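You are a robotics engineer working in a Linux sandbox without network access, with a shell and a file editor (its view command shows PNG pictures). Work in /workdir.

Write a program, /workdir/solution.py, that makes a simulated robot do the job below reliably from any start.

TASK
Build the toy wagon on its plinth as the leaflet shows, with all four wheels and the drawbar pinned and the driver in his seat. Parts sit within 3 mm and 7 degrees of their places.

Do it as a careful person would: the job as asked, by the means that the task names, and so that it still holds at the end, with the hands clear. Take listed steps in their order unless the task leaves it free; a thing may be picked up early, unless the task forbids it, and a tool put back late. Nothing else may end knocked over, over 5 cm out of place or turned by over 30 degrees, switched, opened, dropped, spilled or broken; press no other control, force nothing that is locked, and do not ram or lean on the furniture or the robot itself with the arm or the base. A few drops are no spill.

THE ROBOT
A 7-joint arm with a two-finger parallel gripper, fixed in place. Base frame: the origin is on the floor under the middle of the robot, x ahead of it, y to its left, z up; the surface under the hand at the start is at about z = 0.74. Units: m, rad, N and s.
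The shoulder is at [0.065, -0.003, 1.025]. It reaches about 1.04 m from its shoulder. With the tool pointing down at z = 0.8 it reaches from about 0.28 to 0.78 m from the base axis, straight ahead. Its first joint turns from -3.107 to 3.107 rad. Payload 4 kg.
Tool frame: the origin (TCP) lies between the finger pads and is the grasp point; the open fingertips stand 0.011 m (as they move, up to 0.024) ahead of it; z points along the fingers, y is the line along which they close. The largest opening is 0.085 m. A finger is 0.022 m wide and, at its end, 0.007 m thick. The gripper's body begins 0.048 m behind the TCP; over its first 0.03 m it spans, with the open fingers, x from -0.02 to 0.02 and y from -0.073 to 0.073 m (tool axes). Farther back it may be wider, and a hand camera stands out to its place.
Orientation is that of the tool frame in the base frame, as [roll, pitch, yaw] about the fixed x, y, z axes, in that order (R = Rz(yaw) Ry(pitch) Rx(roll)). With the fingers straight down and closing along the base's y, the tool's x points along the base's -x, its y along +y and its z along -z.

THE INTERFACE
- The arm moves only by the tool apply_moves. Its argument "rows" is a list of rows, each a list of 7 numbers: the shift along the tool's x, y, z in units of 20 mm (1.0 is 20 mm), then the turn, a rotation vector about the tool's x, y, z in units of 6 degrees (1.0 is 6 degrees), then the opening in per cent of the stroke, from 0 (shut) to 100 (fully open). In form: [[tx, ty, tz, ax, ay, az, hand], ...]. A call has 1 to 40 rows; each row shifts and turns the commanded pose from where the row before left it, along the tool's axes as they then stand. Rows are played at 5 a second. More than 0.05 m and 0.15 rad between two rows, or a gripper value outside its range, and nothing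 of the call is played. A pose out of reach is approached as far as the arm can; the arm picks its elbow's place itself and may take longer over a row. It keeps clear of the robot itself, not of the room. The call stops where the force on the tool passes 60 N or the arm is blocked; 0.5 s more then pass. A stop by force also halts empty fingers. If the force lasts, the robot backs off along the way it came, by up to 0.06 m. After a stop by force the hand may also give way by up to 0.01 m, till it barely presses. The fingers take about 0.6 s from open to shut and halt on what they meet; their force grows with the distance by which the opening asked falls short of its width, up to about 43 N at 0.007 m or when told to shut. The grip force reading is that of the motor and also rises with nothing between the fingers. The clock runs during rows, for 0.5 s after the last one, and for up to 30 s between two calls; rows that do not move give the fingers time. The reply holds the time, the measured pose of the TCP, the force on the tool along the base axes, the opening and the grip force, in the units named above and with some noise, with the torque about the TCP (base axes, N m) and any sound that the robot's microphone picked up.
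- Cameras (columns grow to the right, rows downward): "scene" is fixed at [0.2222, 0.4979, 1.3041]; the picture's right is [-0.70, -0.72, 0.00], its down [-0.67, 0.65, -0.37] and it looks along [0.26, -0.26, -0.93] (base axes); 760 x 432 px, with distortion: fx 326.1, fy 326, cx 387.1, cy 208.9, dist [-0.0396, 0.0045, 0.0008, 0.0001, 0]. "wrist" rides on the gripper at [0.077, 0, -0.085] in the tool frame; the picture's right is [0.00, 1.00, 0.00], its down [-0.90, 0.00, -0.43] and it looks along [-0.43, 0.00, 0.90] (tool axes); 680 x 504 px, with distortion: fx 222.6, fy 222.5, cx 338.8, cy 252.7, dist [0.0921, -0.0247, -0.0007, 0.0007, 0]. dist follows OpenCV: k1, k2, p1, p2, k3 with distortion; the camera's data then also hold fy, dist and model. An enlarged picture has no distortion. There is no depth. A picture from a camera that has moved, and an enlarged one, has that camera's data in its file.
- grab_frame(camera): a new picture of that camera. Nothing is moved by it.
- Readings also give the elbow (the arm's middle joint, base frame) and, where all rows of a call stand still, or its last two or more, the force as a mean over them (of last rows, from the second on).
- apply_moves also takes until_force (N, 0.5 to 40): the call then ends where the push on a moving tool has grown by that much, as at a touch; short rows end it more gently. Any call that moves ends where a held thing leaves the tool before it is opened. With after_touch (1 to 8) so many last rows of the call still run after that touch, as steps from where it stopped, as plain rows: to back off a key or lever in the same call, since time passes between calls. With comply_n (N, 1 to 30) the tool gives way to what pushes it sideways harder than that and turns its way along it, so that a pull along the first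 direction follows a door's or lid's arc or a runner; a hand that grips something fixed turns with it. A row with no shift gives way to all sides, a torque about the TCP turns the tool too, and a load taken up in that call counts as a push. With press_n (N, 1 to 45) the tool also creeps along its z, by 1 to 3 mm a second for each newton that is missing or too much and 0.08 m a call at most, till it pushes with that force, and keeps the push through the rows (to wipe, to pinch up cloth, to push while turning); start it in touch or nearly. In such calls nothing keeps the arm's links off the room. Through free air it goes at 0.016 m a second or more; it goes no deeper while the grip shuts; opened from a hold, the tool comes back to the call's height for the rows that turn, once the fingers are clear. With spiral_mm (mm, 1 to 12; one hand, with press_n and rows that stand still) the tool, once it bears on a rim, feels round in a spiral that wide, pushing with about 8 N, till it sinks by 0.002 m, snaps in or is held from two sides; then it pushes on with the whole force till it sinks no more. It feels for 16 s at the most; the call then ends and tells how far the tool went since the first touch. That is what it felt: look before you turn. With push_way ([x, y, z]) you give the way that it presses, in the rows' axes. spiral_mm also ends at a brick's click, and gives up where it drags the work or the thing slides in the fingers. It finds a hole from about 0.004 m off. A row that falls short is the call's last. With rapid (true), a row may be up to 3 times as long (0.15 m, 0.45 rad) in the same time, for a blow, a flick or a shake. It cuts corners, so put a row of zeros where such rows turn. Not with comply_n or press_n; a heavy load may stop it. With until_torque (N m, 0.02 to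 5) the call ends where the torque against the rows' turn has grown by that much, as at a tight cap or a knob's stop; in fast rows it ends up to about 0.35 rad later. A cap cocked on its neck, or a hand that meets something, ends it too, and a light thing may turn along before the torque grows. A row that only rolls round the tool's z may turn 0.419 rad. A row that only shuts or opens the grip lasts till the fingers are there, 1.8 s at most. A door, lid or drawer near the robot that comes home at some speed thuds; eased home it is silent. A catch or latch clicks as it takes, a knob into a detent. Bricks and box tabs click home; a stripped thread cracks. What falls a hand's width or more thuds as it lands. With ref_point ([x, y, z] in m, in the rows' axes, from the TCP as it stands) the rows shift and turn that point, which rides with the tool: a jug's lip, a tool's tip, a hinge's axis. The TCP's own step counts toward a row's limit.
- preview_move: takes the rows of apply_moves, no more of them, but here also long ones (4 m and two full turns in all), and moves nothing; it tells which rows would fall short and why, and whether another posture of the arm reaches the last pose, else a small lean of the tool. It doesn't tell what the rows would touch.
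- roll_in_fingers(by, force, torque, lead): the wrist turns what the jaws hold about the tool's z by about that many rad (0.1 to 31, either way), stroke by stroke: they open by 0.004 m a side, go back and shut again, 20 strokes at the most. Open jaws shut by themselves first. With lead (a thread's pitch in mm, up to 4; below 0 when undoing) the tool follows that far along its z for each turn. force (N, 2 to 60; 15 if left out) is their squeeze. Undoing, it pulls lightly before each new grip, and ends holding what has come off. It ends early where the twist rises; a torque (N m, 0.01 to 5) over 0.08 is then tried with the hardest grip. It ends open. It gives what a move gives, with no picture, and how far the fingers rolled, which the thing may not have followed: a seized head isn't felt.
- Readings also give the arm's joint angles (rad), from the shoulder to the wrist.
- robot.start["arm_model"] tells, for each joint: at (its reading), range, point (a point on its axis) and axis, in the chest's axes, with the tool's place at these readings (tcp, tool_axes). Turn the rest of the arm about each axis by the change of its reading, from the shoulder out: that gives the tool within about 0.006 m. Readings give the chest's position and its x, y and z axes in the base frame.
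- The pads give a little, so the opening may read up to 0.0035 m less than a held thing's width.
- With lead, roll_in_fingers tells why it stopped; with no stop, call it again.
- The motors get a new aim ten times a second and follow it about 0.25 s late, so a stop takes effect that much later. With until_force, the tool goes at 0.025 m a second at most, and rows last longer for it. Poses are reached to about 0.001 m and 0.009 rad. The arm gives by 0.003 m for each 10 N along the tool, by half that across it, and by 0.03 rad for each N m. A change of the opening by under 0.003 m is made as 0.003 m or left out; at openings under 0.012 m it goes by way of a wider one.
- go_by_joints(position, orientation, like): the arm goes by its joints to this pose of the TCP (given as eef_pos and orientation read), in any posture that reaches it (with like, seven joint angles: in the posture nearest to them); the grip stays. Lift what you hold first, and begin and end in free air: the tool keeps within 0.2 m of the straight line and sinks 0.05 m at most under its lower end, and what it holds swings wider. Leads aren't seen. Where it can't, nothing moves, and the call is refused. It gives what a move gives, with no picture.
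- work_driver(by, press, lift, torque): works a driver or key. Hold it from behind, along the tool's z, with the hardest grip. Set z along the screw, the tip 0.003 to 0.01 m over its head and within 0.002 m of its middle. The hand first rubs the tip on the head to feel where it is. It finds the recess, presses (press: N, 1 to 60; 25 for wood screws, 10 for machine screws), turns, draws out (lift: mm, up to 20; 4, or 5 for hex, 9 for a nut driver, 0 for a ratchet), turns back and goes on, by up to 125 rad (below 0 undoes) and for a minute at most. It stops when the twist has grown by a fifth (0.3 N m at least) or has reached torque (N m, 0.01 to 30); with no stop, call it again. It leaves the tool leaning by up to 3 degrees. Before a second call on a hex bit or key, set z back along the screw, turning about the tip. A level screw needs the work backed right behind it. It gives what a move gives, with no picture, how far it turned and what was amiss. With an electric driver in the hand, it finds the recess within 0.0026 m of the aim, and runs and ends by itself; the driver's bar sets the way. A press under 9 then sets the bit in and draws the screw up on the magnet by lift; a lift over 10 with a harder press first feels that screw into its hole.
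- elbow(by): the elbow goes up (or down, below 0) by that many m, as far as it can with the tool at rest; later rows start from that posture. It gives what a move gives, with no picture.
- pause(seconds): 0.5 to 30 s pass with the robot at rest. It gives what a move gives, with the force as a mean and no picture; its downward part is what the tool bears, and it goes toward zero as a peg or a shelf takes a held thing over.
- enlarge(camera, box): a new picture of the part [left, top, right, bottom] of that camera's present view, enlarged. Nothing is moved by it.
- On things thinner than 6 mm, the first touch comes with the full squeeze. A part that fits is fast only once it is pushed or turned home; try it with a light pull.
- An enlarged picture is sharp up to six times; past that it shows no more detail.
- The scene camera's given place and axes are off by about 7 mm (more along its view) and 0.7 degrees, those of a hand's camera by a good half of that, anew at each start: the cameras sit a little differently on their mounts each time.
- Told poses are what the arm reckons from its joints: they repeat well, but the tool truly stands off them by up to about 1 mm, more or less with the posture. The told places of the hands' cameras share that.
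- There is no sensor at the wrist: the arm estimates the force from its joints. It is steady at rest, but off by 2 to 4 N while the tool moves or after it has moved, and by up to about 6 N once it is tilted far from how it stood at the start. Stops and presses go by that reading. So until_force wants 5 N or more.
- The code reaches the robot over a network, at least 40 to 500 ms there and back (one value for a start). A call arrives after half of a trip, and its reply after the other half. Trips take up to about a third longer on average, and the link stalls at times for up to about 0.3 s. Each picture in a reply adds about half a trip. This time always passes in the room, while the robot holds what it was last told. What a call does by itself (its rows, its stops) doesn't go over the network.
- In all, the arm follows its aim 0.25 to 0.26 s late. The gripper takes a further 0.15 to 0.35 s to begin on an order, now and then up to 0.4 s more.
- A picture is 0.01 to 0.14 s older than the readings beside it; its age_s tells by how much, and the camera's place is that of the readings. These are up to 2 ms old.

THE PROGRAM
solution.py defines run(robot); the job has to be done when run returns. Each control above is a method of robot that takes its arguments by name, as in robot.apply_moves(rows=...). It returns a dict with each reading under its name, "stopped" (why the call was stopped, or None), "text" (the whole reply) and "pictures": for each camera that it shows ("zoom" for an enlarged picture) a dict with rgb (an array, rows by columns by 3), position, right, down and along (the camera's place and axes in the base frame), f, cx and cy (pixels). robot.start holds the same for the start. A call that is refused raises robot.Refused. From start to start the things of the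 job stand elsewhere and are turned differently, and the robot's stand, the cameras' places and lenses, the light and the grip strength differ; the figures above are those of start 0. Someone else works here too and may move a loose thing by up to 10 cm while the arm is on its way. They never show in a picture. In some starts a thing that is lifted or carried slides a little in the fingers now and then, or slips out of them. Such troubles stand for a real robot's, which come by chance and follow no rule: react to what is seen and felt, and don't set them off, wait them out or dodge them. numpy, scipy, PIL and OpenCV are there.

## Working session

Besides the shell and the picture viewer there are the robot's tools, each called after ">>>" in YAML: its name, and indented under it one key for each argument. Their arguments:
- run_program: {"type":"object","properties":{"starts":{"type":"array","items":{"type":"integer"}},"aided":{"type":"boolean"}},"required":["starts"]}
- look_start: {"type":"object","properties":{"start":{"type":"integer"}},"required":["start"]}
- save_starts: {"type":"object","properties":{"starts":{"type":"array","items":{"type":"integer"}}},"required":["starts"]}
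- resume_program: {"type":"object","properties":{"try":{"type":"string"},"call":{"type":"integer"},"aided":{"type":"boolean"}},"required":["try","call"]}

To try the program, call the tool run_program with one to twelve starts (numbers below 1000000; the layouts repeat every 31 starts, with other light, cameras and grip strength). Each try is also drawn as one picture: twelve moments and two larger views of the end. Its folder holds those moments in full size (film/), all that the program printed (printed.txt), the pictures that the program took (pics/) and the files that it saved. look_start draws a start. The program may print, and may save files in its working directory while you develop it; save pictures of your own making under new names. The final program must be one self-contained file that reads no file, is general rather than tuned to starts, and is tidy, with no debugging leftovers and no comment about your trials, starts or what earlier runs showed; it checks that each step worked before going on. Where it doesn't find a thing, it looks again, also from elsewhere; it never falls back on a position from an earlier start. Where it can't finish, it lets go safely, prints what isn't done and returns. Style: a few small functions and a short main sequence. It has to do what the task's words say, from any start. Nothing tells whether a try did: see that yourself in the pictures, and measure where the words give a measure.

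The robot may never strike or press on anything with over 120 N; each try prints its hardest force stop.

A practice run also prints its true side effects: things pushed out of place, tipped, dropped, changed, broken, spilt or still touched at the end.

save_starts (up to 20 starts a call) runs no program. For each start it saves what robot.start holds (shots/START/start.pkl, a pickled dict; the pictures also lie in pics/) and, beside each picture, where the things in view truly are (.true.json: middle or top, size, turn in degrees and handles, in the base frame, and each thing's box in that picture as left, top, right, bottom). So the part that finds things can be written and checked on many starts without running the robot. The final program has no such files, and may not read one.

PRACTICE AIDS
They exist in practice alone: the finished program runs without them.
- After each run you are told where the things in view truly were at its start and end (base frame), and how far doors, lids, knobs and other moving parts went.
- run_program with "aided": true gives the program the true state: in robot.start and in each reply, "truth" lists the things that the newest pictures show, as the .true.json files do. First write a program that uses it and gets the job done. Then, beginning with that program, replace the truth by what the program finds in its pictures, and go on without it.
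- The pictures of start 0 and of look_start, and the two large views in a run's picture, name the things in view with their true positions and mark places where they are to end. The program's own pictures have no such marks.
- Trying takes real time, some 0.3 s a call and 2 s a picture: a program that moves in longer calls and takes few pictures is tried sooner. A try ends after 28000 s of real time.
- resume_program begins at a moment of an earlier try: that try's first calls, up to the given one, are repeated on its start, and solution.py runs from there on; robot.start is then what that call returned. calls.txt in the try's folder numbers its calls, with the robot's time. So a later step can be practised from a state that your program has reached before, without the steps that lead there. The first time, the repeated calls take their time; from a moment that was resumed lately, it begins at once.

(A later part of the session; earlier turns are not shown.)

```bash
cd /workdir && cat src/70_work.py
```

```text
# ---------------------------------------------------------------- handling

TOUCH = 8.0  # N
HOVER = 7.0  # how far before a slot a part is looked at


class Builder:
    """Finds, takes and puts in parts."""

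    def __init__(self, arm):
        self.arm, self.bench = arm, Bench()
        self.held, self.grasp, self.width = None, None, None
        self.misses = [1000 * Z]  # where grips have failed

    def in_hand(self):
        self.held.pose = self.arm.tool @ self.grasp
        return self.held

    def balls(self):
        """What moves with the tool."""
        if self.held is None:
            return np.vstack([hand_balls(round(self.arm.opening)), finger_shape(round(self.arm.asked)).balls])
        own = self.held.shape.balls
        return np.vstack([hand_balls(self.width), np.c_[moved(self.grasp, own[:, :3]), own[:, 3]]])

    def crossing(self, end):
        """The lowest way from above the tool to above a pose that clears everything, known or not."""
        arm, things, balls = self.arm, self.bench.others() + self.bench.floors, self.balls()
        for level in BOARD + np.array([58, 78, 100, 120, 140, 165, 200, 240]):
            first, last = (shifted(pose, Z * max(level - lowest(balls, pose), 0)) for pose in (arm.tool, end))
            path = [first, *arm.swing(first, last)]
            dense = [pose for leg in zip(path, path[1:]) for pose in line(*leg, step=12, turn=0.05)]
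            if clearance(balls, dense, things).min() >= 11:
                break
        return path

    def travel(self, end, careful=0.0):
        """Goes up, across and down to a pose; the last part of the way down is felt."""
        arm, above = self.arm, shifted(end, careful * Z)
        for attempt in range(3):
            path = self.crossing(above)
            if attempt == 2:
                arm.move(path[0])
                arm.unwind(path[-1])
                path = path[-1:]
            arm.follow(line(arm.tool, path[0]) + path + path[-1:] + line(path[-1], above, 30) + [above])
            self.check_grip()
            if arm.is_at(above):
                break
        else:
            raise Setback("the arm does not get where it should")
        if careful and not arm.move(end, 5, until_force=1.5 * TOUCH):
            arm.move(above)
            raise Setback("something is in the way")

    def check_grip(self):
        if self.held is not None and self.arm.opening < 2.5:
            name, self.held = self.held.kind.name, None
            raise Setback(f"the {name} has slipped out of the fingers")

    def survey(self, wide=False):
        """Looks over the whole jig, or the bench around it, then closely at what is in doubt."""
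        arm, bench, views = self.arm, self.bench, []
        arm.asked = STROKE
        for y in np.array([315, 105, -105, -315]) * np.copysign(1 + wide / 8, arm.tool[1, 3]):
            self.travel(upright(0, (-150 + 30 * wide, y, 215 + 30 * wide)) @ frame(turn=Y * (15 + 8 * wide) * DEG))
            corners = product((-265, 215 + 180 * wide), (y - 200, y + 200), [BOARD])
            views.append(arm.look(np.array(list(corners))))
        for slot in bench.holders:
            bench.examine(slot, views)
        bench.track(views)
        for part in bench.parts:
            part.is_close = False
        self.clear_up(bench.discover(views))

    def clear_up(self, doubts):
        looked = [(0, 0, 999)]
        for doubt in doubts:
            if any(kind.colour == doubt.kind.colour for kind in self.bench.missing()) and len(looked) < 6:
                if norm(doubt.middle - looked).min() > 35:
                    looked.append(doubt.middle)
                    self.inspect(doubt)

    def search(self, kind):
        """Looks for a lost part around the jig, then where the wagon and the holders may hide it."""
        self.survey(wide=True)
        for x, y in ((-90, 0), (0, 60), (0, -60), (100, 40), (100, -40), (40, 320), (-100, 305), (-100, -285)):
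            if kind in self.bench.missing():
                self.inspect(Part(PIN, PIN.lying(X, 0, np.array([x, y, BOARD]))))

    def check_wagon(self):
        """Looks from both sides at all that has been put in, and more closely at what does not seem to sit."""
        arm, bench, views = self.arm, self.bench, []
        slots = [slot for slot in bench.places if bench.part_in(slot) or slot is bench.open_places()[0]]
        arm.asked = STROKE
        for side in np.array([1, -1]) * np.copysign(1, arm.tool[1, 0]):
            self.travel(frame((-30, side * 50, 100), np.radians((-20 * side, -10, 0))) @ upright(side * np.pi / 2))
            views.append(arm.look(np.array(list(product((-185, 110), (-50 * side, 110 * side), (BOARD, 50))))))
        for slot in slots:
            expected = bench.part_in(slot)
            bench.examine(slot, views)
            if expected and not bench.is_filled(slot):
                bench.examine(slot, self.stereo(expected, bench.part_in(slot)))
        bench.track(views)
        self.clear_up(bench.discover(views))

    def stereo(self, thing, double=None):
        """Two close views of a thing, from where least of it is hidden; none if it is out of reach."""
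        arm, others, options = self.arm, self.bench.others(thing, double), []
        outward = unit(np.cross(thing.middle - arm.shoulder, Z))
        near = [other for other in others if other.distance([thing.middle]) < 90]
        points = thing.corners[thing.corners[:, 2] >= thing.middle[2]]
        arm.asked = STROKE
        for spin, lean, distance in product(range(0, 360, 30), (0, 18, 36), (105, 150)):
            aimed = frame(thing.middle, outward * lean * DEG) @ upright(spin * DEG)
            pair = np.array([aimed @ frame((-30, side, -distance)) for side in (-60, 60)])
            cost = arm.strain(pair).sum() + abs(arm.roll(aimed) - arm.joints[6]) + distance / 40
            for eye in (pair @ arm.mount)[:, :3, 3]:
                cost += 25 * np.mean(np.any([other.hides(points, eye, -0.5) for other in near], axis=0))
            options.append((cost + 12 - clearance(self.balls(), pair, others).min(), pair))
        (cost, pair), views = min(options, key=lambda option: option[0]), []
        for pose in sorted(pair if np.isfinite(cost) else [], key=lambda pose: norm((pose - arm.tool)[:3, 3])):
            self.travel(pose)
            views.append(arm.look(np.vstack([thing.corners, thing.middle + ring(8) * 62]), 12))
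        return views

    def inspect(self, part):
        """Looks closely at where a loose part is thought to be, and notes what truly lies there."""
        bench, views = self.bench, self.stereo(part)
        bench.parts = [other for other in bench.parts if other is not part]
        bench.track(views)
        known = list(bench.parts)
        bench.discover(views)
        for new in bench.parts:
            new.is_close |= new not in known and norm(new.middle - part.middle) < 25

    def verify(self, slot):
        """Looks at a slot from here and, if no part shows seated in it, from two better places."""
        expected = self.bench.part_in(slot) or Part(slot.kind, slot.pose)
        self.bench.examine(slot, [self.arm.look(np.vstack([expected.corners, expected.middle + ring(8) * 45]))])
        if not self.bench.is_filled(slot):
            self.bench.examine(slot, self.stereo(expected, self.bench.part_in(slot)))

    def sight_source(self, station, tool):
        """From just before the grip, sees that the part is still there. Gives the tool's pose, set right."""
        bench, part, before = self.bench, station.part, station.part.pose
        views = [self.arm.look(np.vstack([part.corners, tool[:3, 3] + ring(8) * 50]))]
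        bench.track(views)
        if station.slot:
            bench.examine(station.slot, views)
            part = bench.part_in(station.slot)
        count = len(bench.parts)
        bench.discover(views)
        if part not in bench.parts or len(bench.parts) > count:
            raise Setback(f"things have moved at the {station.kind.name}")
        return part, part.kind.aligned(part.pose, before) @ inv(before) @ tool

    def take(self, station, grip):
        arm, width, tool = self.arm, station.kind.widths[grip], station.tool(grip)
        arm.asked = max(width + PLAY, 45)
        self.travel(tool @ frame(Z * -BACK))
        part, tool = self.sight_source(station, tool)
        arm.set_fingers(width + PLAY)
        path = line(arm.tool, tool @ frame(Z * -40), 5) + line(tool @ frame(Z * -40), tool @ frame(Z * -8), 5)
        if not (arm.follow(path, until_force=TOUCH) and arm.move(tool, 1.5, until_force=TOUCH)):
            if DEBUG: print('   touched', (inv(tool) @ arm.tool)[:3, 3].round(1), arm.force)
            if norm((arm.tool - tool)[:3, 3]) > 3:
                arm.move(arm.tool @ frame(Z * -40))
                raise Setback(f"the fingers meet something on their way to the {part.kind.name}")
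            arm.move(shifted(arm.tool, Z))
        arm.set_fingers(0)
        if DEBUG: print('   shut', round(arm.opening, 1), 'of', width, (inv(tool) @ arm.tool)[:3, 3].round(1), arm.force.round(1))
        if not -4.5 < arm.opening - width < 2:
            arm.set_fingers(width + PLAY)
            arm.move(arm.tool @ frame(Z * -40))
            raise Setback(f"the fingers have missed the {part.kind.name}")
        self.bench.parts.remove(part)
        self.held, self.width = part, width
        self.grasp = frame(moved(inv(arm.tool), tool[:3, 3]) * (1, 0, 1)) @ inv(tool) @ part.pose

    def lift(self, out):
        arm, free = self.arm, shifted(self.arm.tool, out)
        if not arm.follow(line(arm.tool, free, 5) + line(free, shifted(free, 10 * Z), 5), until_force=25):
            self.check_grip()
            raise Setback(f"the {self.held.kind.name} does not come free")

    def sight_held(self, slot=None):
        """Measures how the part sits in the fingers and, in the same picture, where the slot is."""
        arm, bench, part = self.arm, self.bench, self.in_hand()
        views = [arm.look(np.vstack([part.corners, (slot.pose[:3, 3] if slot else part.middle) + ring(8) * 42]))]
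        pads, others, fits = arm.tool @ frame(Z * (fingertip(self.width) - 6)), bench.others(), []
        least = 0.9 * edge_count(part, views, others)
        for turn, along, aside in product((0, 12, -12, 26, -26), (0, 6, -6), (0, 6, -6)):
            guess = Thing(part.shape, pads @ frame((aside, 0, along), Y * turn * DEG) @ inv(pads) @ part.pose)
            fits.append(fit(guess, views, (1.5, 0.5, 1.5, 1.5, 6, 1.5), others, 4, pads, least))
            if fits[-1][1] > (0.65 if len(fits) == 1 else 0.8):
                break
        pose, score = max(fits, key=lambda entry: entry[1])
        unslid = fit(part, views, (0.15, 0.5, 0.15, 1.5, 0.6, 1.5), others, 2, pads)
        if DEBUG: d = inv(pads) @ pose @ inv(part.pose) @ pads; print('   (loose', d[:3, 3].round(1), (turn_of(d) / DEG).round(1), round(score, 2), round(unslid[1], 2))
        if unslid[1] > 0.87 * score:
            pose, score = unslid
        if DEBUG: d = inv(pads) @ pose @ inv(part.pose) @ pads; print('   in hand', d[:3, 3].round(1), (turn_of(d) / DEG).round(1), round(score, 2), len(fits))
        if score < SURE:
            raise Setback(f"the {part.kind.name} does not show well in the fingers")
        self.grasp = inv(arm.tool) @ pose
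        if slot:
            bench.refit(slot.host, views, self.in_hand())

    def aim(self, slot, out):
        """The tool's pose that has the part in line with the slot, so far out of its seat."""
        return shifted(slot.kind.aligned(slot.pose, self.in_hand().pose), slot.way * out) @ inv(self.grasp)

    def line_up(self, slot):
        """Brings the part before the slot's mouth, looking again after every large correction."""
        for _ in range(4):
            self.sight_held(slot)
            seated, hover = self.aim(slot, slot.drop), self.aim(slot, slot.depth + HOVER)
            if clearance(hand_balls(self.width), seated, self.bench.others() + self.bench.floors[1:])[0] < -2:
                raise Setback(f"the {slot.kind.name} has slid too far in the fingers")
            if norm((hover - self.arm.tool)[:3, 3]) < 3 and angle_between(hover, self.arm.tool) < 3 * DEG:
                break
            self.arm.move(hover, 5, until_force=1.5 * TOUCH)

    def approach(self, slot, nudge):
        """Closes in on the mouth. The part is taken to be by the nudge farther from the camera than it seems,
        for that is what a picture tells least well."""
        sight = self.in_hand().pose[:3, 3] - (self.arm.tool @ self.arm.mount)[:3, 3]
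        across = unit(sight - slot.way * (sight @ slot.way))
        self.grasp = shifted(self.grasp, nudge * across @ self.arm.tool[:3, :3])
        for gap in (4.5, 2):
            self.arm.move(self.aim(slot, slot.depth + gap), 1.5, until_force=TOUCH)

    def push_in(self, slot, force):
        """Pushes along the slot until the part sits or is held up. Gives how far it is still short."""
        self.arm.move(self.aim(slot, slot.drop or (0 if slot.kind is DRAWBAR else -0.8)), 1.5, until_force=force)
        self.check_grip()
        if DEBUG: print('   pushed', np.round(np.array(slot.offset(self.in_hand())) / (1, 1, DEG), 1), 'of', slot.depth, self.arm.force.round(1))
        return slot.offset(self.in_hand())[0] - slot.drop

    def twist(self, slot, feed):
        """Turns the part to and fro about the slot's axis while it goes in by the feed."""
        out = slot.offset(self.in_hand())[0]
        turns = np.tile([1, 2, 1, 0, -1, -2, -1, 0], 4) * 0.14
        way = line(self.arm.tool, self.aim(slot, out - feed), count=len(turns))
        self.arm.follow([pose @ self.grasp @ frame(turn=Z * turn) @ inv(self.grasp) for pose, turn in zip(way, turns)])
        self.check_grip()

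    def giving(self, slot):
        """Notes how far a pin has slid up in the fingers. Gives how far the slot has sunk with a tipping chassis."""
        chassis, pin = self.bench.chassis, self.in_hand()
        views = [self.arm.look(np.vstack([chassis.corners, pin.corners]))]
        pose, score = fit(chassis, views, (1, 1.5, 1.5, 4, 2, 0.5), [*self.bench.parts, pin], 6)
        if score < SURE:
            raise Setback("the chassis does not show well")
        slid, score = fit(pin, views, (0.3, 0.3, 4, 1, 1, 1), self.bench.others(), 3)
        if DEBUG: print('   slid', (slid - pin.pose)[:3, 3].round(1), round(score, 2))
        if score > SURE:
            self.grasp = self.grasp @ frame(Z * (slid - pin.pose)[2, 3])
        return (slot.pose - pose @ slot.local)[2, 3]

    def work_in(self, slot):
        """Twists a tight pin in, no faster than it slides: a straight push would tip the chassis.
        Gives how far it is still short."""
        if slot.offset(self.in_hand())[0] > slot.depth:
            self.arm.move(self.aim(slot, slot.depth - 2.5), 0.5, until_force=TOUCH)
        shorts = []
        while True:
            sunk = self.giving(slot)
            shorts.append(slot.offset(self.in_hand())[0] + sunk)
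            if DEBUG: print('   twisted', np.round(np.array(slot.offset(self.in_hand())) / (1, 1, DEG), 1), 'sunk', round(sunk, 1), self.arm.force.round(1), truth_of('linch', self.held.middle))
            gains = -np.diff([shorts[0] + 1.5, *shorts])
            is_home = shorts[-1] < -1 or (shorts[-1] < 1.2 and gains[-1] < 0.6 and len(shorts) > 1)
            is_on_rim = shorts[-1] > slot.depth - 1.2 and (sunk > 0.8 or len(shorts) > 1)
            is_stuck = gains[-3:].sum() < 0.8 and len(shorts) > 3
            if is_home or is_on_rim or is_stuck or self.arm.force[2] > 3 * TOUCH:
                return shorts[-1]
            self.twist(slot, np.clip(gains[-1] + 1.0 - 1.2 * sunk, -1, min(5, shorts[-1] + 1.2)))

    def seat(self, slot):
        """Takes a part that is in line with its slot home. Gives how far it is still short."""
        if slot.is_tight:
            return self.work_in(slot)
        short = self.push_in(slot, TOUCH)
        return self.push_in(slot, 2 * TOUCH) if 1.5 < short < slot.depth - slot.drop - 4 else short

    def put_in(self, slot, tool):
        self.travel(shifted(tool, slot.way * (slot.depth + HOVER - slot.drop)), careful=20)
        for nudge in (0, -1.7, 1.7, 0, -3.4, 3.4):
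            self.line_up(slot)
            grasp = self.grasp
            self.approach(slot, nudge)
            if self.seat(slot) < (slot.depth - 5 if slot.is_tight else 1.5):
                return
            if slot.is_tight:
                self.twist(slot, -5)
            self.grasp = grasp
            self.arm.move(self.aim(slot, slot.depth + HOVER), 5, until_force=25)
        raise Setback(f"the {slot.kind.name} does not go in")

    def lay_down(self, tool):
        self.travel(shifted(tool, 12 * Z), careful=15)
        self.arm.move(shifted(tool, -0.5 * Z), 1.2, until_force=0.8 * TOUCH)

    def let_go(self):
        arm, part = self.arm, self.in_hand()
        self.held, part.is_close = None, False
        self.bench.parts.append(part)
        arm.set_fingers(self.width + PLAY)
        arm.move(arm.tool @ frame(Z * -20), 5, until_force=20)
        arm.asked = max(self.width + PLAY, 45)
        arm.move(arm.tool @ frame(Z * (20 - BACK)), 12)

    def transfer(self, start, grip, end):
        """Takes a part from one station to another. A grip that fails is less likely to be chosen again."""
        try:
            self.take(start, grip)
            if end.slot and end.slot is start.slot:
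                self.seat(end.slot)
            elif end.slot:
                self.lift(start.out)
                self.put_in(end.slot, end.tool(grip))
            else:
                self.lift(start.out)
                self.lay_down(end.tool(grip))
        except Setback:
            start.kind.costs[grip] += 1.5
            self.misses.append(start.part.middle)
            raise
        self.let_go()
        if end.slot:
            self.verify(end.slot)

    def set_down(self):
        """Lowers what the hand holds onto a free spot, however it hangs, and lets go."""
        tool = plan_release(self.arm, self.bench, self.in_hand(), hand_balls(self.width + PLAY))
        self.travel(shifted(tool, 35 * Z))
        self.arm.move(shifted(tool, -3 * Z), 2, until_force=0.8 * TOUCH)
        self.let_go()

    def shove(self, part):
        """Pushes a loose part toward where it can be gripped. Tells whether there was a way to."""
        arm, plan = self.arm, self.bench.is_loose(part) and plan_shove(self.arm, self.bench, part)
        if plan:
            start, shift = plan
            if DEBUG: print('Shove', part.kind.name, part.middle.round(), shift.round(), start[:3, 2].round(2))
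            arm.asked = 0
            self.travel(start, careful=35)
            arm.move(shifted(start, shift + 5 * unit(shift)), 3, until_force=TOUCH)
            arm.move(shifted(arm.tool, 12 * Z - 3 * unit(shift)), 5)
            part.pose, part.is_close = shifted(part.pose, (arm.tool - start)[:3, 3] * (1, 1, 0)), False
            self.inspect(part)
        return bool(plan)

    def choose(self, slot):
        """The parts that have to move next for the slot to be filled, and a plan for one of them, or None."""
        arm, bench = self.arm, self.bench
        spares = [part for part in bench.parts if part.kind is slot.kind and bench.slot_of(part) not in bench.places]
        in_the_way = [part for part in filter(bench.is_loose, bench.others())
                      if blocks(part, slot) or is_hemmed_in(arm, bench, part, slot)]
        spares = list(filter(slot.holds, bench.parts)) or [part for part in in_the_way if part in spares] or spares
        in_the_way = [part for part in in_the_way if part not in spares]
        plan = plan_for(arm, bench, spares, slot) if spares and not in_the_way else None
        if plan and plan[2].slot:
            start, grip, end = plan
            hand = hand_balls(start.kind.widths[grip] + PLAY), [end.tool(grip), shifted(end.tool(grip), end.out)]
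            in_the_way = [part for part in filter(bench.is_loose, bench.others(start.part))
                          if clearance(*hand, [part], 3).min() < 3]
        return (in_the_way[:1], plan_aside(arm, bench, in_the_way[0])) if in_the_way else (spares, plan)

    def fill(self, slot):
        """Does what filling a place takes: searching, looking closely, clearing the way and moving parts."""
        bench = self.bench
        for _ in range(20):
            if bench.is_filled(slot):
                return
            if DEBUG: print('STEP', bench.places.index(slot), slot.kind.name)
            parts, plan = self.choose(slot)
            vague = [part for part in ([plan[0].part] if plan else parts) if bench.is_loose(part) and not part.is_close]
            if not parts:
                self.search(slot.kind)
                if not self.choose(slot)[0]:
                    raise Setback(f"no spare {slot.kind.name} is to be seen")
            elif vague:
                self.inspect(vague[0])
            elif plan:
                start, grip, _ = plan
                risk = start.costs[:, grip].min() + 8 * np.sum(norm(start.part.middle - self.misses) < 8)
                if risk < 16 or not self.shove(start.part):
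                    self.transfer(*plan)
            elif not any(self.shove(part) for part in parts):
                raise Setback(f"no way is found to take the {parts[0].kind.name}")
        raise Setback(f"no headway is made with the {slot.kind.name}")

    def withdraw(self):
        """Leaves the hand empty and well clear of everything."""
        if self.held is not None:
            self.set_down()
        self.travel(upright(0, (-150, 0, 215)) @ frame(turn=Y * 15 * DEG))


def build(builder):
    """Fills the places in their order. After a setback it empties the hand and looks over everything again."""
    bench, fewest, setbacks = builder.bench, len(builder.bench.places), 0
    while setbacks < 8:
        try:
            if builder.held is not None:
                builder.set_down()
            builder.survey()
            if setbacks:
                builder.check_wagon()
            for slot in bench.places:
                builder.fill(slot)
            builder.check_wagon()
            if not bench.open_places():
                return
            raise Setback("not every part sits in its place")
        except Setback as setback:
            print("Setback:", setback)
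            setbacks = 1 if len(bench.open_places()) < fewest else setbacks + 1
            fewest = min(fewest, len(bench.open_places()))


def run(robot):
    builder = Builder(Arm(robot))
    try:
        measure_wagon(builder.arm)
        build(builder)
        builder.withdraw()
    except Setback as setback:
        print("Stopped:", setback)
    left = [slot.kind.name for slot in builder.bench.open_places()]
    print("Not done: " + ", ".join(left) if left else "The wagon is built.")
```

```bash
cd /workdir && cat src/30_vision.py src/45_wagon.py
```

```text
# ---------------------------------------------------------------- seeing

# For each colour, the ranges of its warmth, log(r / b), and its redness, log(r b / g g), once the jig is made neutral.
HUES = np.array([(-0.2, 0.2, -0.2, 0.2), (0.22, 0.95, -0.35, 0.15), (0.24, 1.0, -0.03, 0.27), (0.5, 9, 0.4, 9),
                 (-9, -0.36, -0.5, 0.5), (0.8, 9, -9, -0.4)])


def likeness(rgb, colour):
    """From 0 to 1, how much the pixels look like the colour."""
    logs, hues = np.log(rgb + 5), HUES[colour]
    warmth, redness = logs @ np.float32([1, 0, -1]), logs @ np.float32([1, -2, 1])
    inside = np.minimum(np.minimum(warmth - hues[..., 0], hues[..., 1] - warmth),
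                        np.minimum(redness - hues[..., 2], hues[..., 3] - redness))
    return np.clip(0.5 + inside / 0.14, 0, 1)


class View:
    """A picture without distortion, with the poses of the camera and the fingers as it was taken."""

    def __init__(self, picture, camera, fingers, white):
        self.rgb = (picture["rgb"] / white).astype(np.float32)
        self.f, self.centre = picture["f"], np.array([picture["cx"], picture["cy"]])
        self.size = np.array(self.rgb.shape[1::-1])
        self.camera, self.fingers = camera, fingers
        self.blurs = {}

    @property
    def eye(self):
        return self.camera[:3, 3]

    def pixels(self, points):
        local = moved(inv(self.camera), points)
        return self.centre + self.f * local[..., :2] / np.maximum(local[..., 2:], 1)

    def ray(self, pixel):
        return unit(self.camera[:3, :3] @ np.r_[(pixel - self.centre) / self.f, 1])

    def at_height(self, pixel, height):
        ray = self.ray(pixel)
        return self.eye + ray * (height - self.eye[2]) / min(ray[2], -0.01)

    def grain(self, point):
        """How long a pixel is at the point."""
        return max((point - self.eye) @ self.camera[:3, 2], 1) / self.f

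    def blurred(self, blur):
        if blur not in self.blurs:
            self.blurs[blur] = cv2.GaussianBlur(self.rgb, (0, 0), blur)
        return self.blurs[blur]

    def colours(self, pixels, blur=0.7):
        return cv2.remap(self.blurred(blur), pixels.astype(np.float32), None, cv2.INTER_LINEAR,
                         borderMode=cv2.BORDER_REPLICATE)

    def shows(self, points, things=()):
        """Which of the points are in the picture, with neither the fingers nor the things before them."""
        pixels = self.pixels(points)
        seen = np.all((pixels > 3) & (pixels < self.size - 4), axis=1)
        for thing in (self.fingers, *things):
            outline = self.pixels(thing.corners)
            near = seen & np.all((pixels > outline.min(axis=0) - 15) & (pixels < outline.max(axis=0) + 15), axis=1)
            if near.any():
                ahead = points[near] + 2.5 * unit(self.eye - points[near])
                seen[near] = ~thing.hides(ahead, self.eye, 0.6)
        return seen

    def draw(self, mask, thing, colours=None, origin=0, scale=1.0):
        """Paints a thing into a mask: 1 where it shows one of the colours (any, if none is given), else 0."""
        pieces = [(moved(inv(self.camera) @ thing.pose, corners), own) for corners, own in thing.shape.hulls]
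        for local, own in sorted(pieces, key=lambda piece: -norm(piece[0].mean(axis=0))):
            ahead, behind = local[local[:, 2] > 5][:, None], local[local[:, 2] <= 5]
            cuts = ahead + (behind - ahead) * (ahead[..., 2:] - 5) / (ahead[..., 2:] - behind[:, 2:])
            local = np.hstack([ahead, cuts]).reshape(-1, 3)
            if len(local):
                pixels = (self.centre + self.f * local[:, :2] / local[:, 2:] - origin) * scale
                outline = cv2.convexHull(np.round(pixels * 8).astype(np.int32))
                cv2.fillConvexPoly(mask, outline, int(colours is None or own in colours), shift=3)
        return mask


def visible_edges(thing, view, others):
    """The edge samples that the view should show: points, outward normals across the line of sight, colours, sorts."""
    edges = thing.shape.edges
    sight = unit(moved(inv(thing.pose), view.eye) - edges[:, :3])
    one, other = dot(sight, edges[:, 6:9]), dot(sight, edges[:, 9:12])
    sorts = np.where((one * other < 0) & (edges[:, 13] != RIM), OUTLINE, edges[:, 13])
    keep = np.choose(sorts.astype(int), [one * other < 0, np.minimum(one, other) > 0.15, one > 0.2])
    away = np.where(((one > other) | (sorts == RIM))[:, None], edges[:, 9:12], edges[:, 6:9])[keep]
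    edges, sorts, out = edges[keep], sorts[keep], unit(np.cross(edges[keep, 3:6], sight[keep]))
    out = (out * np.sign(dot(out, away))[:, None]) @ thing.pose[:3, :3].T
    points = moved(thing.pose, edges[:, :3])
    off = moved(thing.pose, edges[:, :3] + 0.3 * unit(edges[:, 6:9] + edges[:, 9:12]))
    keep = view.shows(points, others) & ~thing.hides(off + 0.2 * out * (sorts == OUTLINE)[:, None], view.eye, 0)
    return points[keep], out[keep], edges[keep, 12].astype(int), sorts[keep]


def match_edges(thing, view, others, reach):
    """Looks for each visible edge sample within reach. Gives points, normals, how far along its normal each edge
    was found, whether it was found, and how long a pixel is there."""
    points, out, colours, sorts = visible_edges(thing, view, others)
    if not len(points):
        return points, out, np.zeros(0), np.zeros(0, bool), np.ones(0)
    pixels = view.pixels(points)
    across = unit((out @ view.camera[:3, :3])[:, :2])
    grain = 0.1 / dot(view.pixels(points + 0.1 * out) - pixels, across)
    stride = max(1, int(round(reach / np.median(grain) / 12)))
    span = int(np.clip(reach / np.median(grain) / stride, 3, 18))
    steps = np.arange(-span - 3, span + 4) * stride
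    track = pixels[:, None] + steps[:, None] * across[:, None]
    beside = (across @ [[0, 1], [-1, 0]])[:, None] * 1.5
    rgb = sum(view.colours(track + k * beside, 0.7 * min(stride, 3)) for k in (-1, 0, 1)) / 3
    like = likeness(rgb, colours[:, None])
    slope = norm(rgb[:, 2:] - rgb[:, :-2])
    strength = slope / (norm(rgb[:, 1:-1]) + 40)
    before, here, after = slope[:, 1:-3], slope[:, 2:-2], slope[:, 3:-1]
    merit = np.sqrt(strength[:, 2:-2]) * ((here >= before) & (here > after) & (strength[:, 2:-2] > 0.025))
    merit *= norm(rgb[:, 6:] - rgb[:, :-6]) > 0.05 * (norm(rgb[:, 3:-3]) + 40)
    merit *= like[:, :-6] * (1 - 0.6 * like[:, 6:] * (sorts == OUTLINE)[:, None])
    merit *= (sorts != RIM)[:, None] | (norm(rgb[:, 5:-1]) < norm(rgb[:, 1:-5]))
    merit *= np.exp(-0.7 * np.linspace(-1, 1, 2 * span + 1) ** 2)
    best = np.arange(len(points)), merit.argmax(axis=1)
    fine = (after[best] - before[best]) / np.maximum(4 * here[best] - 2 * before[best] - 2 * after[best], 1e-6)
    return points, out, (steps[3:-3][best[1]] + stride * np.clip(fine, -1, 1)) * grain, merit[best] > 0.03, grain


def levers(pivot, points, normals):
    """How far the points go along their normals for a shift and turn of the pivot's frame."""
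    normals = normals @ pivot[:3, :3]
    return np.hstack([normals, np.cross(moved(inv(pivot), points), normals)])


def robust_step(rows, gaps, noise, state, spread, reach):
    """The change of state that closes most of the gaps, where the state is expected within spread of 0."""
    step, share = np.zeros(len(state)), min(1.0, 60 / max(len(gaps), 1))
    for scale in (reach, reach / 2, reach / 4, reach / 6):
        scale = np.maximum(scale, 1.5 * noise)
        weights = share / np.maximum(noise, scale / 3) ** 2 / (1 + ((gaps - rows @ step) / scale) ** 2) ** 2
        step = np.linalg.solve(rows.T * weights @ rows + np.diag(spread ** -2.0),
                               rows.T @ (weights * gaps) - state / spread ** 2)
    return step


def reaches(first):
    return [first] + [first * 0.6 ** k for k in range(12) if first * 0.6 ** k > 0.6] + [0.6, 0.5]


def edge_count(thing, views, others):
    return sum(len(visible_edges(thing, view, others)[0]) for view in views)


def fit(thing, views, spread, others=(), reach=4.0, pivot=None, least=0):
    """Fits a thing's edges to the views, which may disagree a little. spread tells by how much the thing may be off,
    in mm and degrees along the pivot's axes. Gives the pose and the share of the edge samples, counted as so many
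    at least, that lie where they should."""
    pivot = frame(thing.middle) if pivot is None else pivot
    spread = np.r_[spread[:3], np.radians(spread[3:]), [0.6 if len(views) > 1 else 0.001] * 3 * len(views)]
    state, pose = 0 * spread, thing.pose
    if not views:
        return pose, 0.0
    for reach in reaches(reach):
        matches = [match_edges(Thing(thing.shape, shifted(pose, slack)), view, others, reach)
                   for view, slack in zip(views, state[6:].reshape(-1, 3))]
        points, out, gaps, found, grain = (np.concatenate(column) for column in zip(*matches))
        if found.sum() < 12:
            return thing.pose, 0.0
        rows = np.hstack([levers(pivot @ frame(state[:3]), points, out), block_diag(*(match[1] for match in matches))])
        step = robust_step(rows[found], gaps[found], 0.06 + 0.4 * grain[found], state, spread, reach)
        state += step
        pose = pivot @ frame(state[:3], state[3:6]) @ inv(pivot) @ thing.pose
    return pose, np.sum(found & (np.abs(gaps - rows @ step) < 0.3 + 0.8 * grain)) / max(len(found), least)


def fit_mount(chassis, views):
    """Fits the chassis and the error of the camera's mounting together, to views with the hand turned differently."""
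    spread = np.array([20, 20, 0.1, 0.004, 0.004, 0.2, 6, 6, 6, 0.015, 0.015, 0.015])
    state, start, cameras = np.zeros(12), chassis.pose, [view.camera for view in views]
    for reach in [9.0, *reaches(9.0)]:
        columns = []
        for view in views:
            points, out, gaps, found, grain = match_edges(chassis, view, (), reach)
            rows = np.hstack([levers(chassis.pose, points, out), -levers(view.camera, points, out)])
            columns.append((rows, gaps, found, grain))
        rows, gaps, found, grain = (np.concatenate(column) for column in zip(*columns))
        state += robust_step(rows[found], gaps[found], 0.4 * grain[found], state, spread, reach)
        chassis.pose, error = start @ frame(state[:3], state[3:6]), frame(state[6:9], state[9:])
        for view, camera in zip(views, cameras):
            view.camera = camera @ error
    return error, np.mean(found & (np.abs(gaps) < 0.3 + 0.8 * grain))


def plan_view(view, pose, xs, ys):
    """The picture laid out on the xy plane of a pose, at one pixel a millimetre."""
    x, y = np.meshgrid(np.arange(*xs, dtype=np.float32), np.arange(*ys, dtype=np.float32))
    pixels = view.pixels(moved(pose, np.dstack([x, y, 0 * x])))
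    return view.colours(pixels) * np.all((pixels > 0) & (pixels < view.size), axis=-1)[..., None]


def spot_deck(view, height):
    """The pose of the deck from the pattern of its holes, or None; height is about where its top is."""
    corner = np.round(view.eye[:2]) - 700
    plan = plan_view(view, frame((*corner, height)), (0, 1400), (0, 1400))
    filled = cv2.morphologyEx(plan, cv2.MORPH_CLOSE, np.ones((17, 17), np.uint8))
    dark = (plan[..., 0] < 0.68 * filled[..., 0]) & (filled[..., 0] > 1.25 * filled[..., 2])
    _, _, stats, centres = cv2.connectedComponentsWithStats(dark.astype(np.uint8))
    centres = centres[(stats[:, 4] > 8) & (stats[:, 2:4].max(axis=1) < 20)] + corner
    if len(centres) < 6:
        return None
    spots, holes, tree = centres @ (1, 1j), DECK_HOLES @ (1, 1j), cKDTree(centres)
    best, pose = 0, None
    for a, b in ((1, 4), (2, 3), (3, 6)):
        turns = (spots[None] - spots[:, None]) / (holes[b] - holes[a])
        for i, j in np.argwhere(np.abs(np.abs(turns) - 1) < 0.15):
            expected = spots[i] + turns[i, j] * (holes - holes[a])
            misses, nearest = tree.query(np.column_stack([expected.real, expected.imag]))
            merit = np.sum(np.maximum(3 - misses, 0))
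            if np.sum(misses < 2.5) >= 6 and merit > best:
                turn, at = np.polyfit(holes[misses < 2.5], spots[nearest[misses < 2.5]], 1)
                middle = view.eye + ((at.real, at.imag, height) - view.eye) / abs(turn)
                best, pose = merit, frame(middle, Z * np.angle(turn))
    return pose
# ---------------------------------------------------------------- finding the wagon

def search_deck(arm):
    """Looks from where the hand is, then from all around, until the deck shows."""
    height = BENCH_HEIGHT - BENCH
    for bearing in (None, heading(arm.tool[:3, 3]), *(np.array([40, 0, -40, -80, 80]) * DEG)):
        if bearing is not None:
            at = (430 * np.cos(bearing), 430 * np.sin(bearing), height + 280)
            arm.follow(arm.swing(arm.tool, upright(bearing, at) @ frame(turn=Y * 20 * DEG)))
        deck = spot_deck(arm.look(), height)
        if deck is not None:
            return deck
    raise Setback("the wagon's chassis is nowhere to be seen")


def measure_wagon(arm):
    """Feels the deck's height, then fits the chassis and the camera's mounting to views from three sides."""
    deck = search_deck(arm)
    first = np.sign(arm.joints[6]) * np.pi / 2

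    def view_from(spin, height):
        pose = deck @ upright(spin, (-30, 0, height))
        if not np.isfinite(arm.strain(pose)):
            pose = deck @ frame((-30, 0, height), Y * -12 * DEG) @ upright(spin)
        arm.follow(arm.swing(arm.tool, pose) + [pose] * 2)
        return arm.look(Thing(CHASSIS, deck).corners, margin=15)

    views = [view_from(first, 190)]
    deck = spot_deck(views[0], deck[2, 3])
    if deck is None:
        raise Setback("the deck does not show from nearby")
    arm.asked = 30.0
    arm.move(deck @ upright(first, (-30, 0, fingertip(30) + 16)))
    if arm.move(shifted(arm.tool, -32 * Z), 0.8, until_force=6):
        raise Setback("the deck cannot be felt")
    deck[2, 3] = arm.tool[2, 3] - fingertip(arm.opening)
    arm.asked = STROKE
    arm.move(shifted(arm.tool, 30 * Z))
    views += [view_from(spin, 55) for spin in (first, 0, -first)]
    chassis = Thing(CHASSIS, deck)
    board = moved(deck, [(x, y, BOARD) for x in range(-200, 100, 10) for y in range(-150, 150, 10)])
    tint = np.median(np.hstack([v.colours(v.pixels(board[v.shows(board, [chassis])])[None]) for v in views])[0], axis=0)
    white = (tint / tint.mean()).astype(np.float32)
    for view in views:
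        view.rgb, view.blurs = view.rgb / white, {}
    error, score = fit_mount(chassis, views)
    if score < 0.6:
        raise Setback("the chassis does not fit the pictures")
    arm.white, arm.mount_error = arm.white * white, arm.mount_error @ error
    arm.rebase(frame(chassis.pose[:3, 3], Z * heading(chassis.pose[:3, 0])))
```

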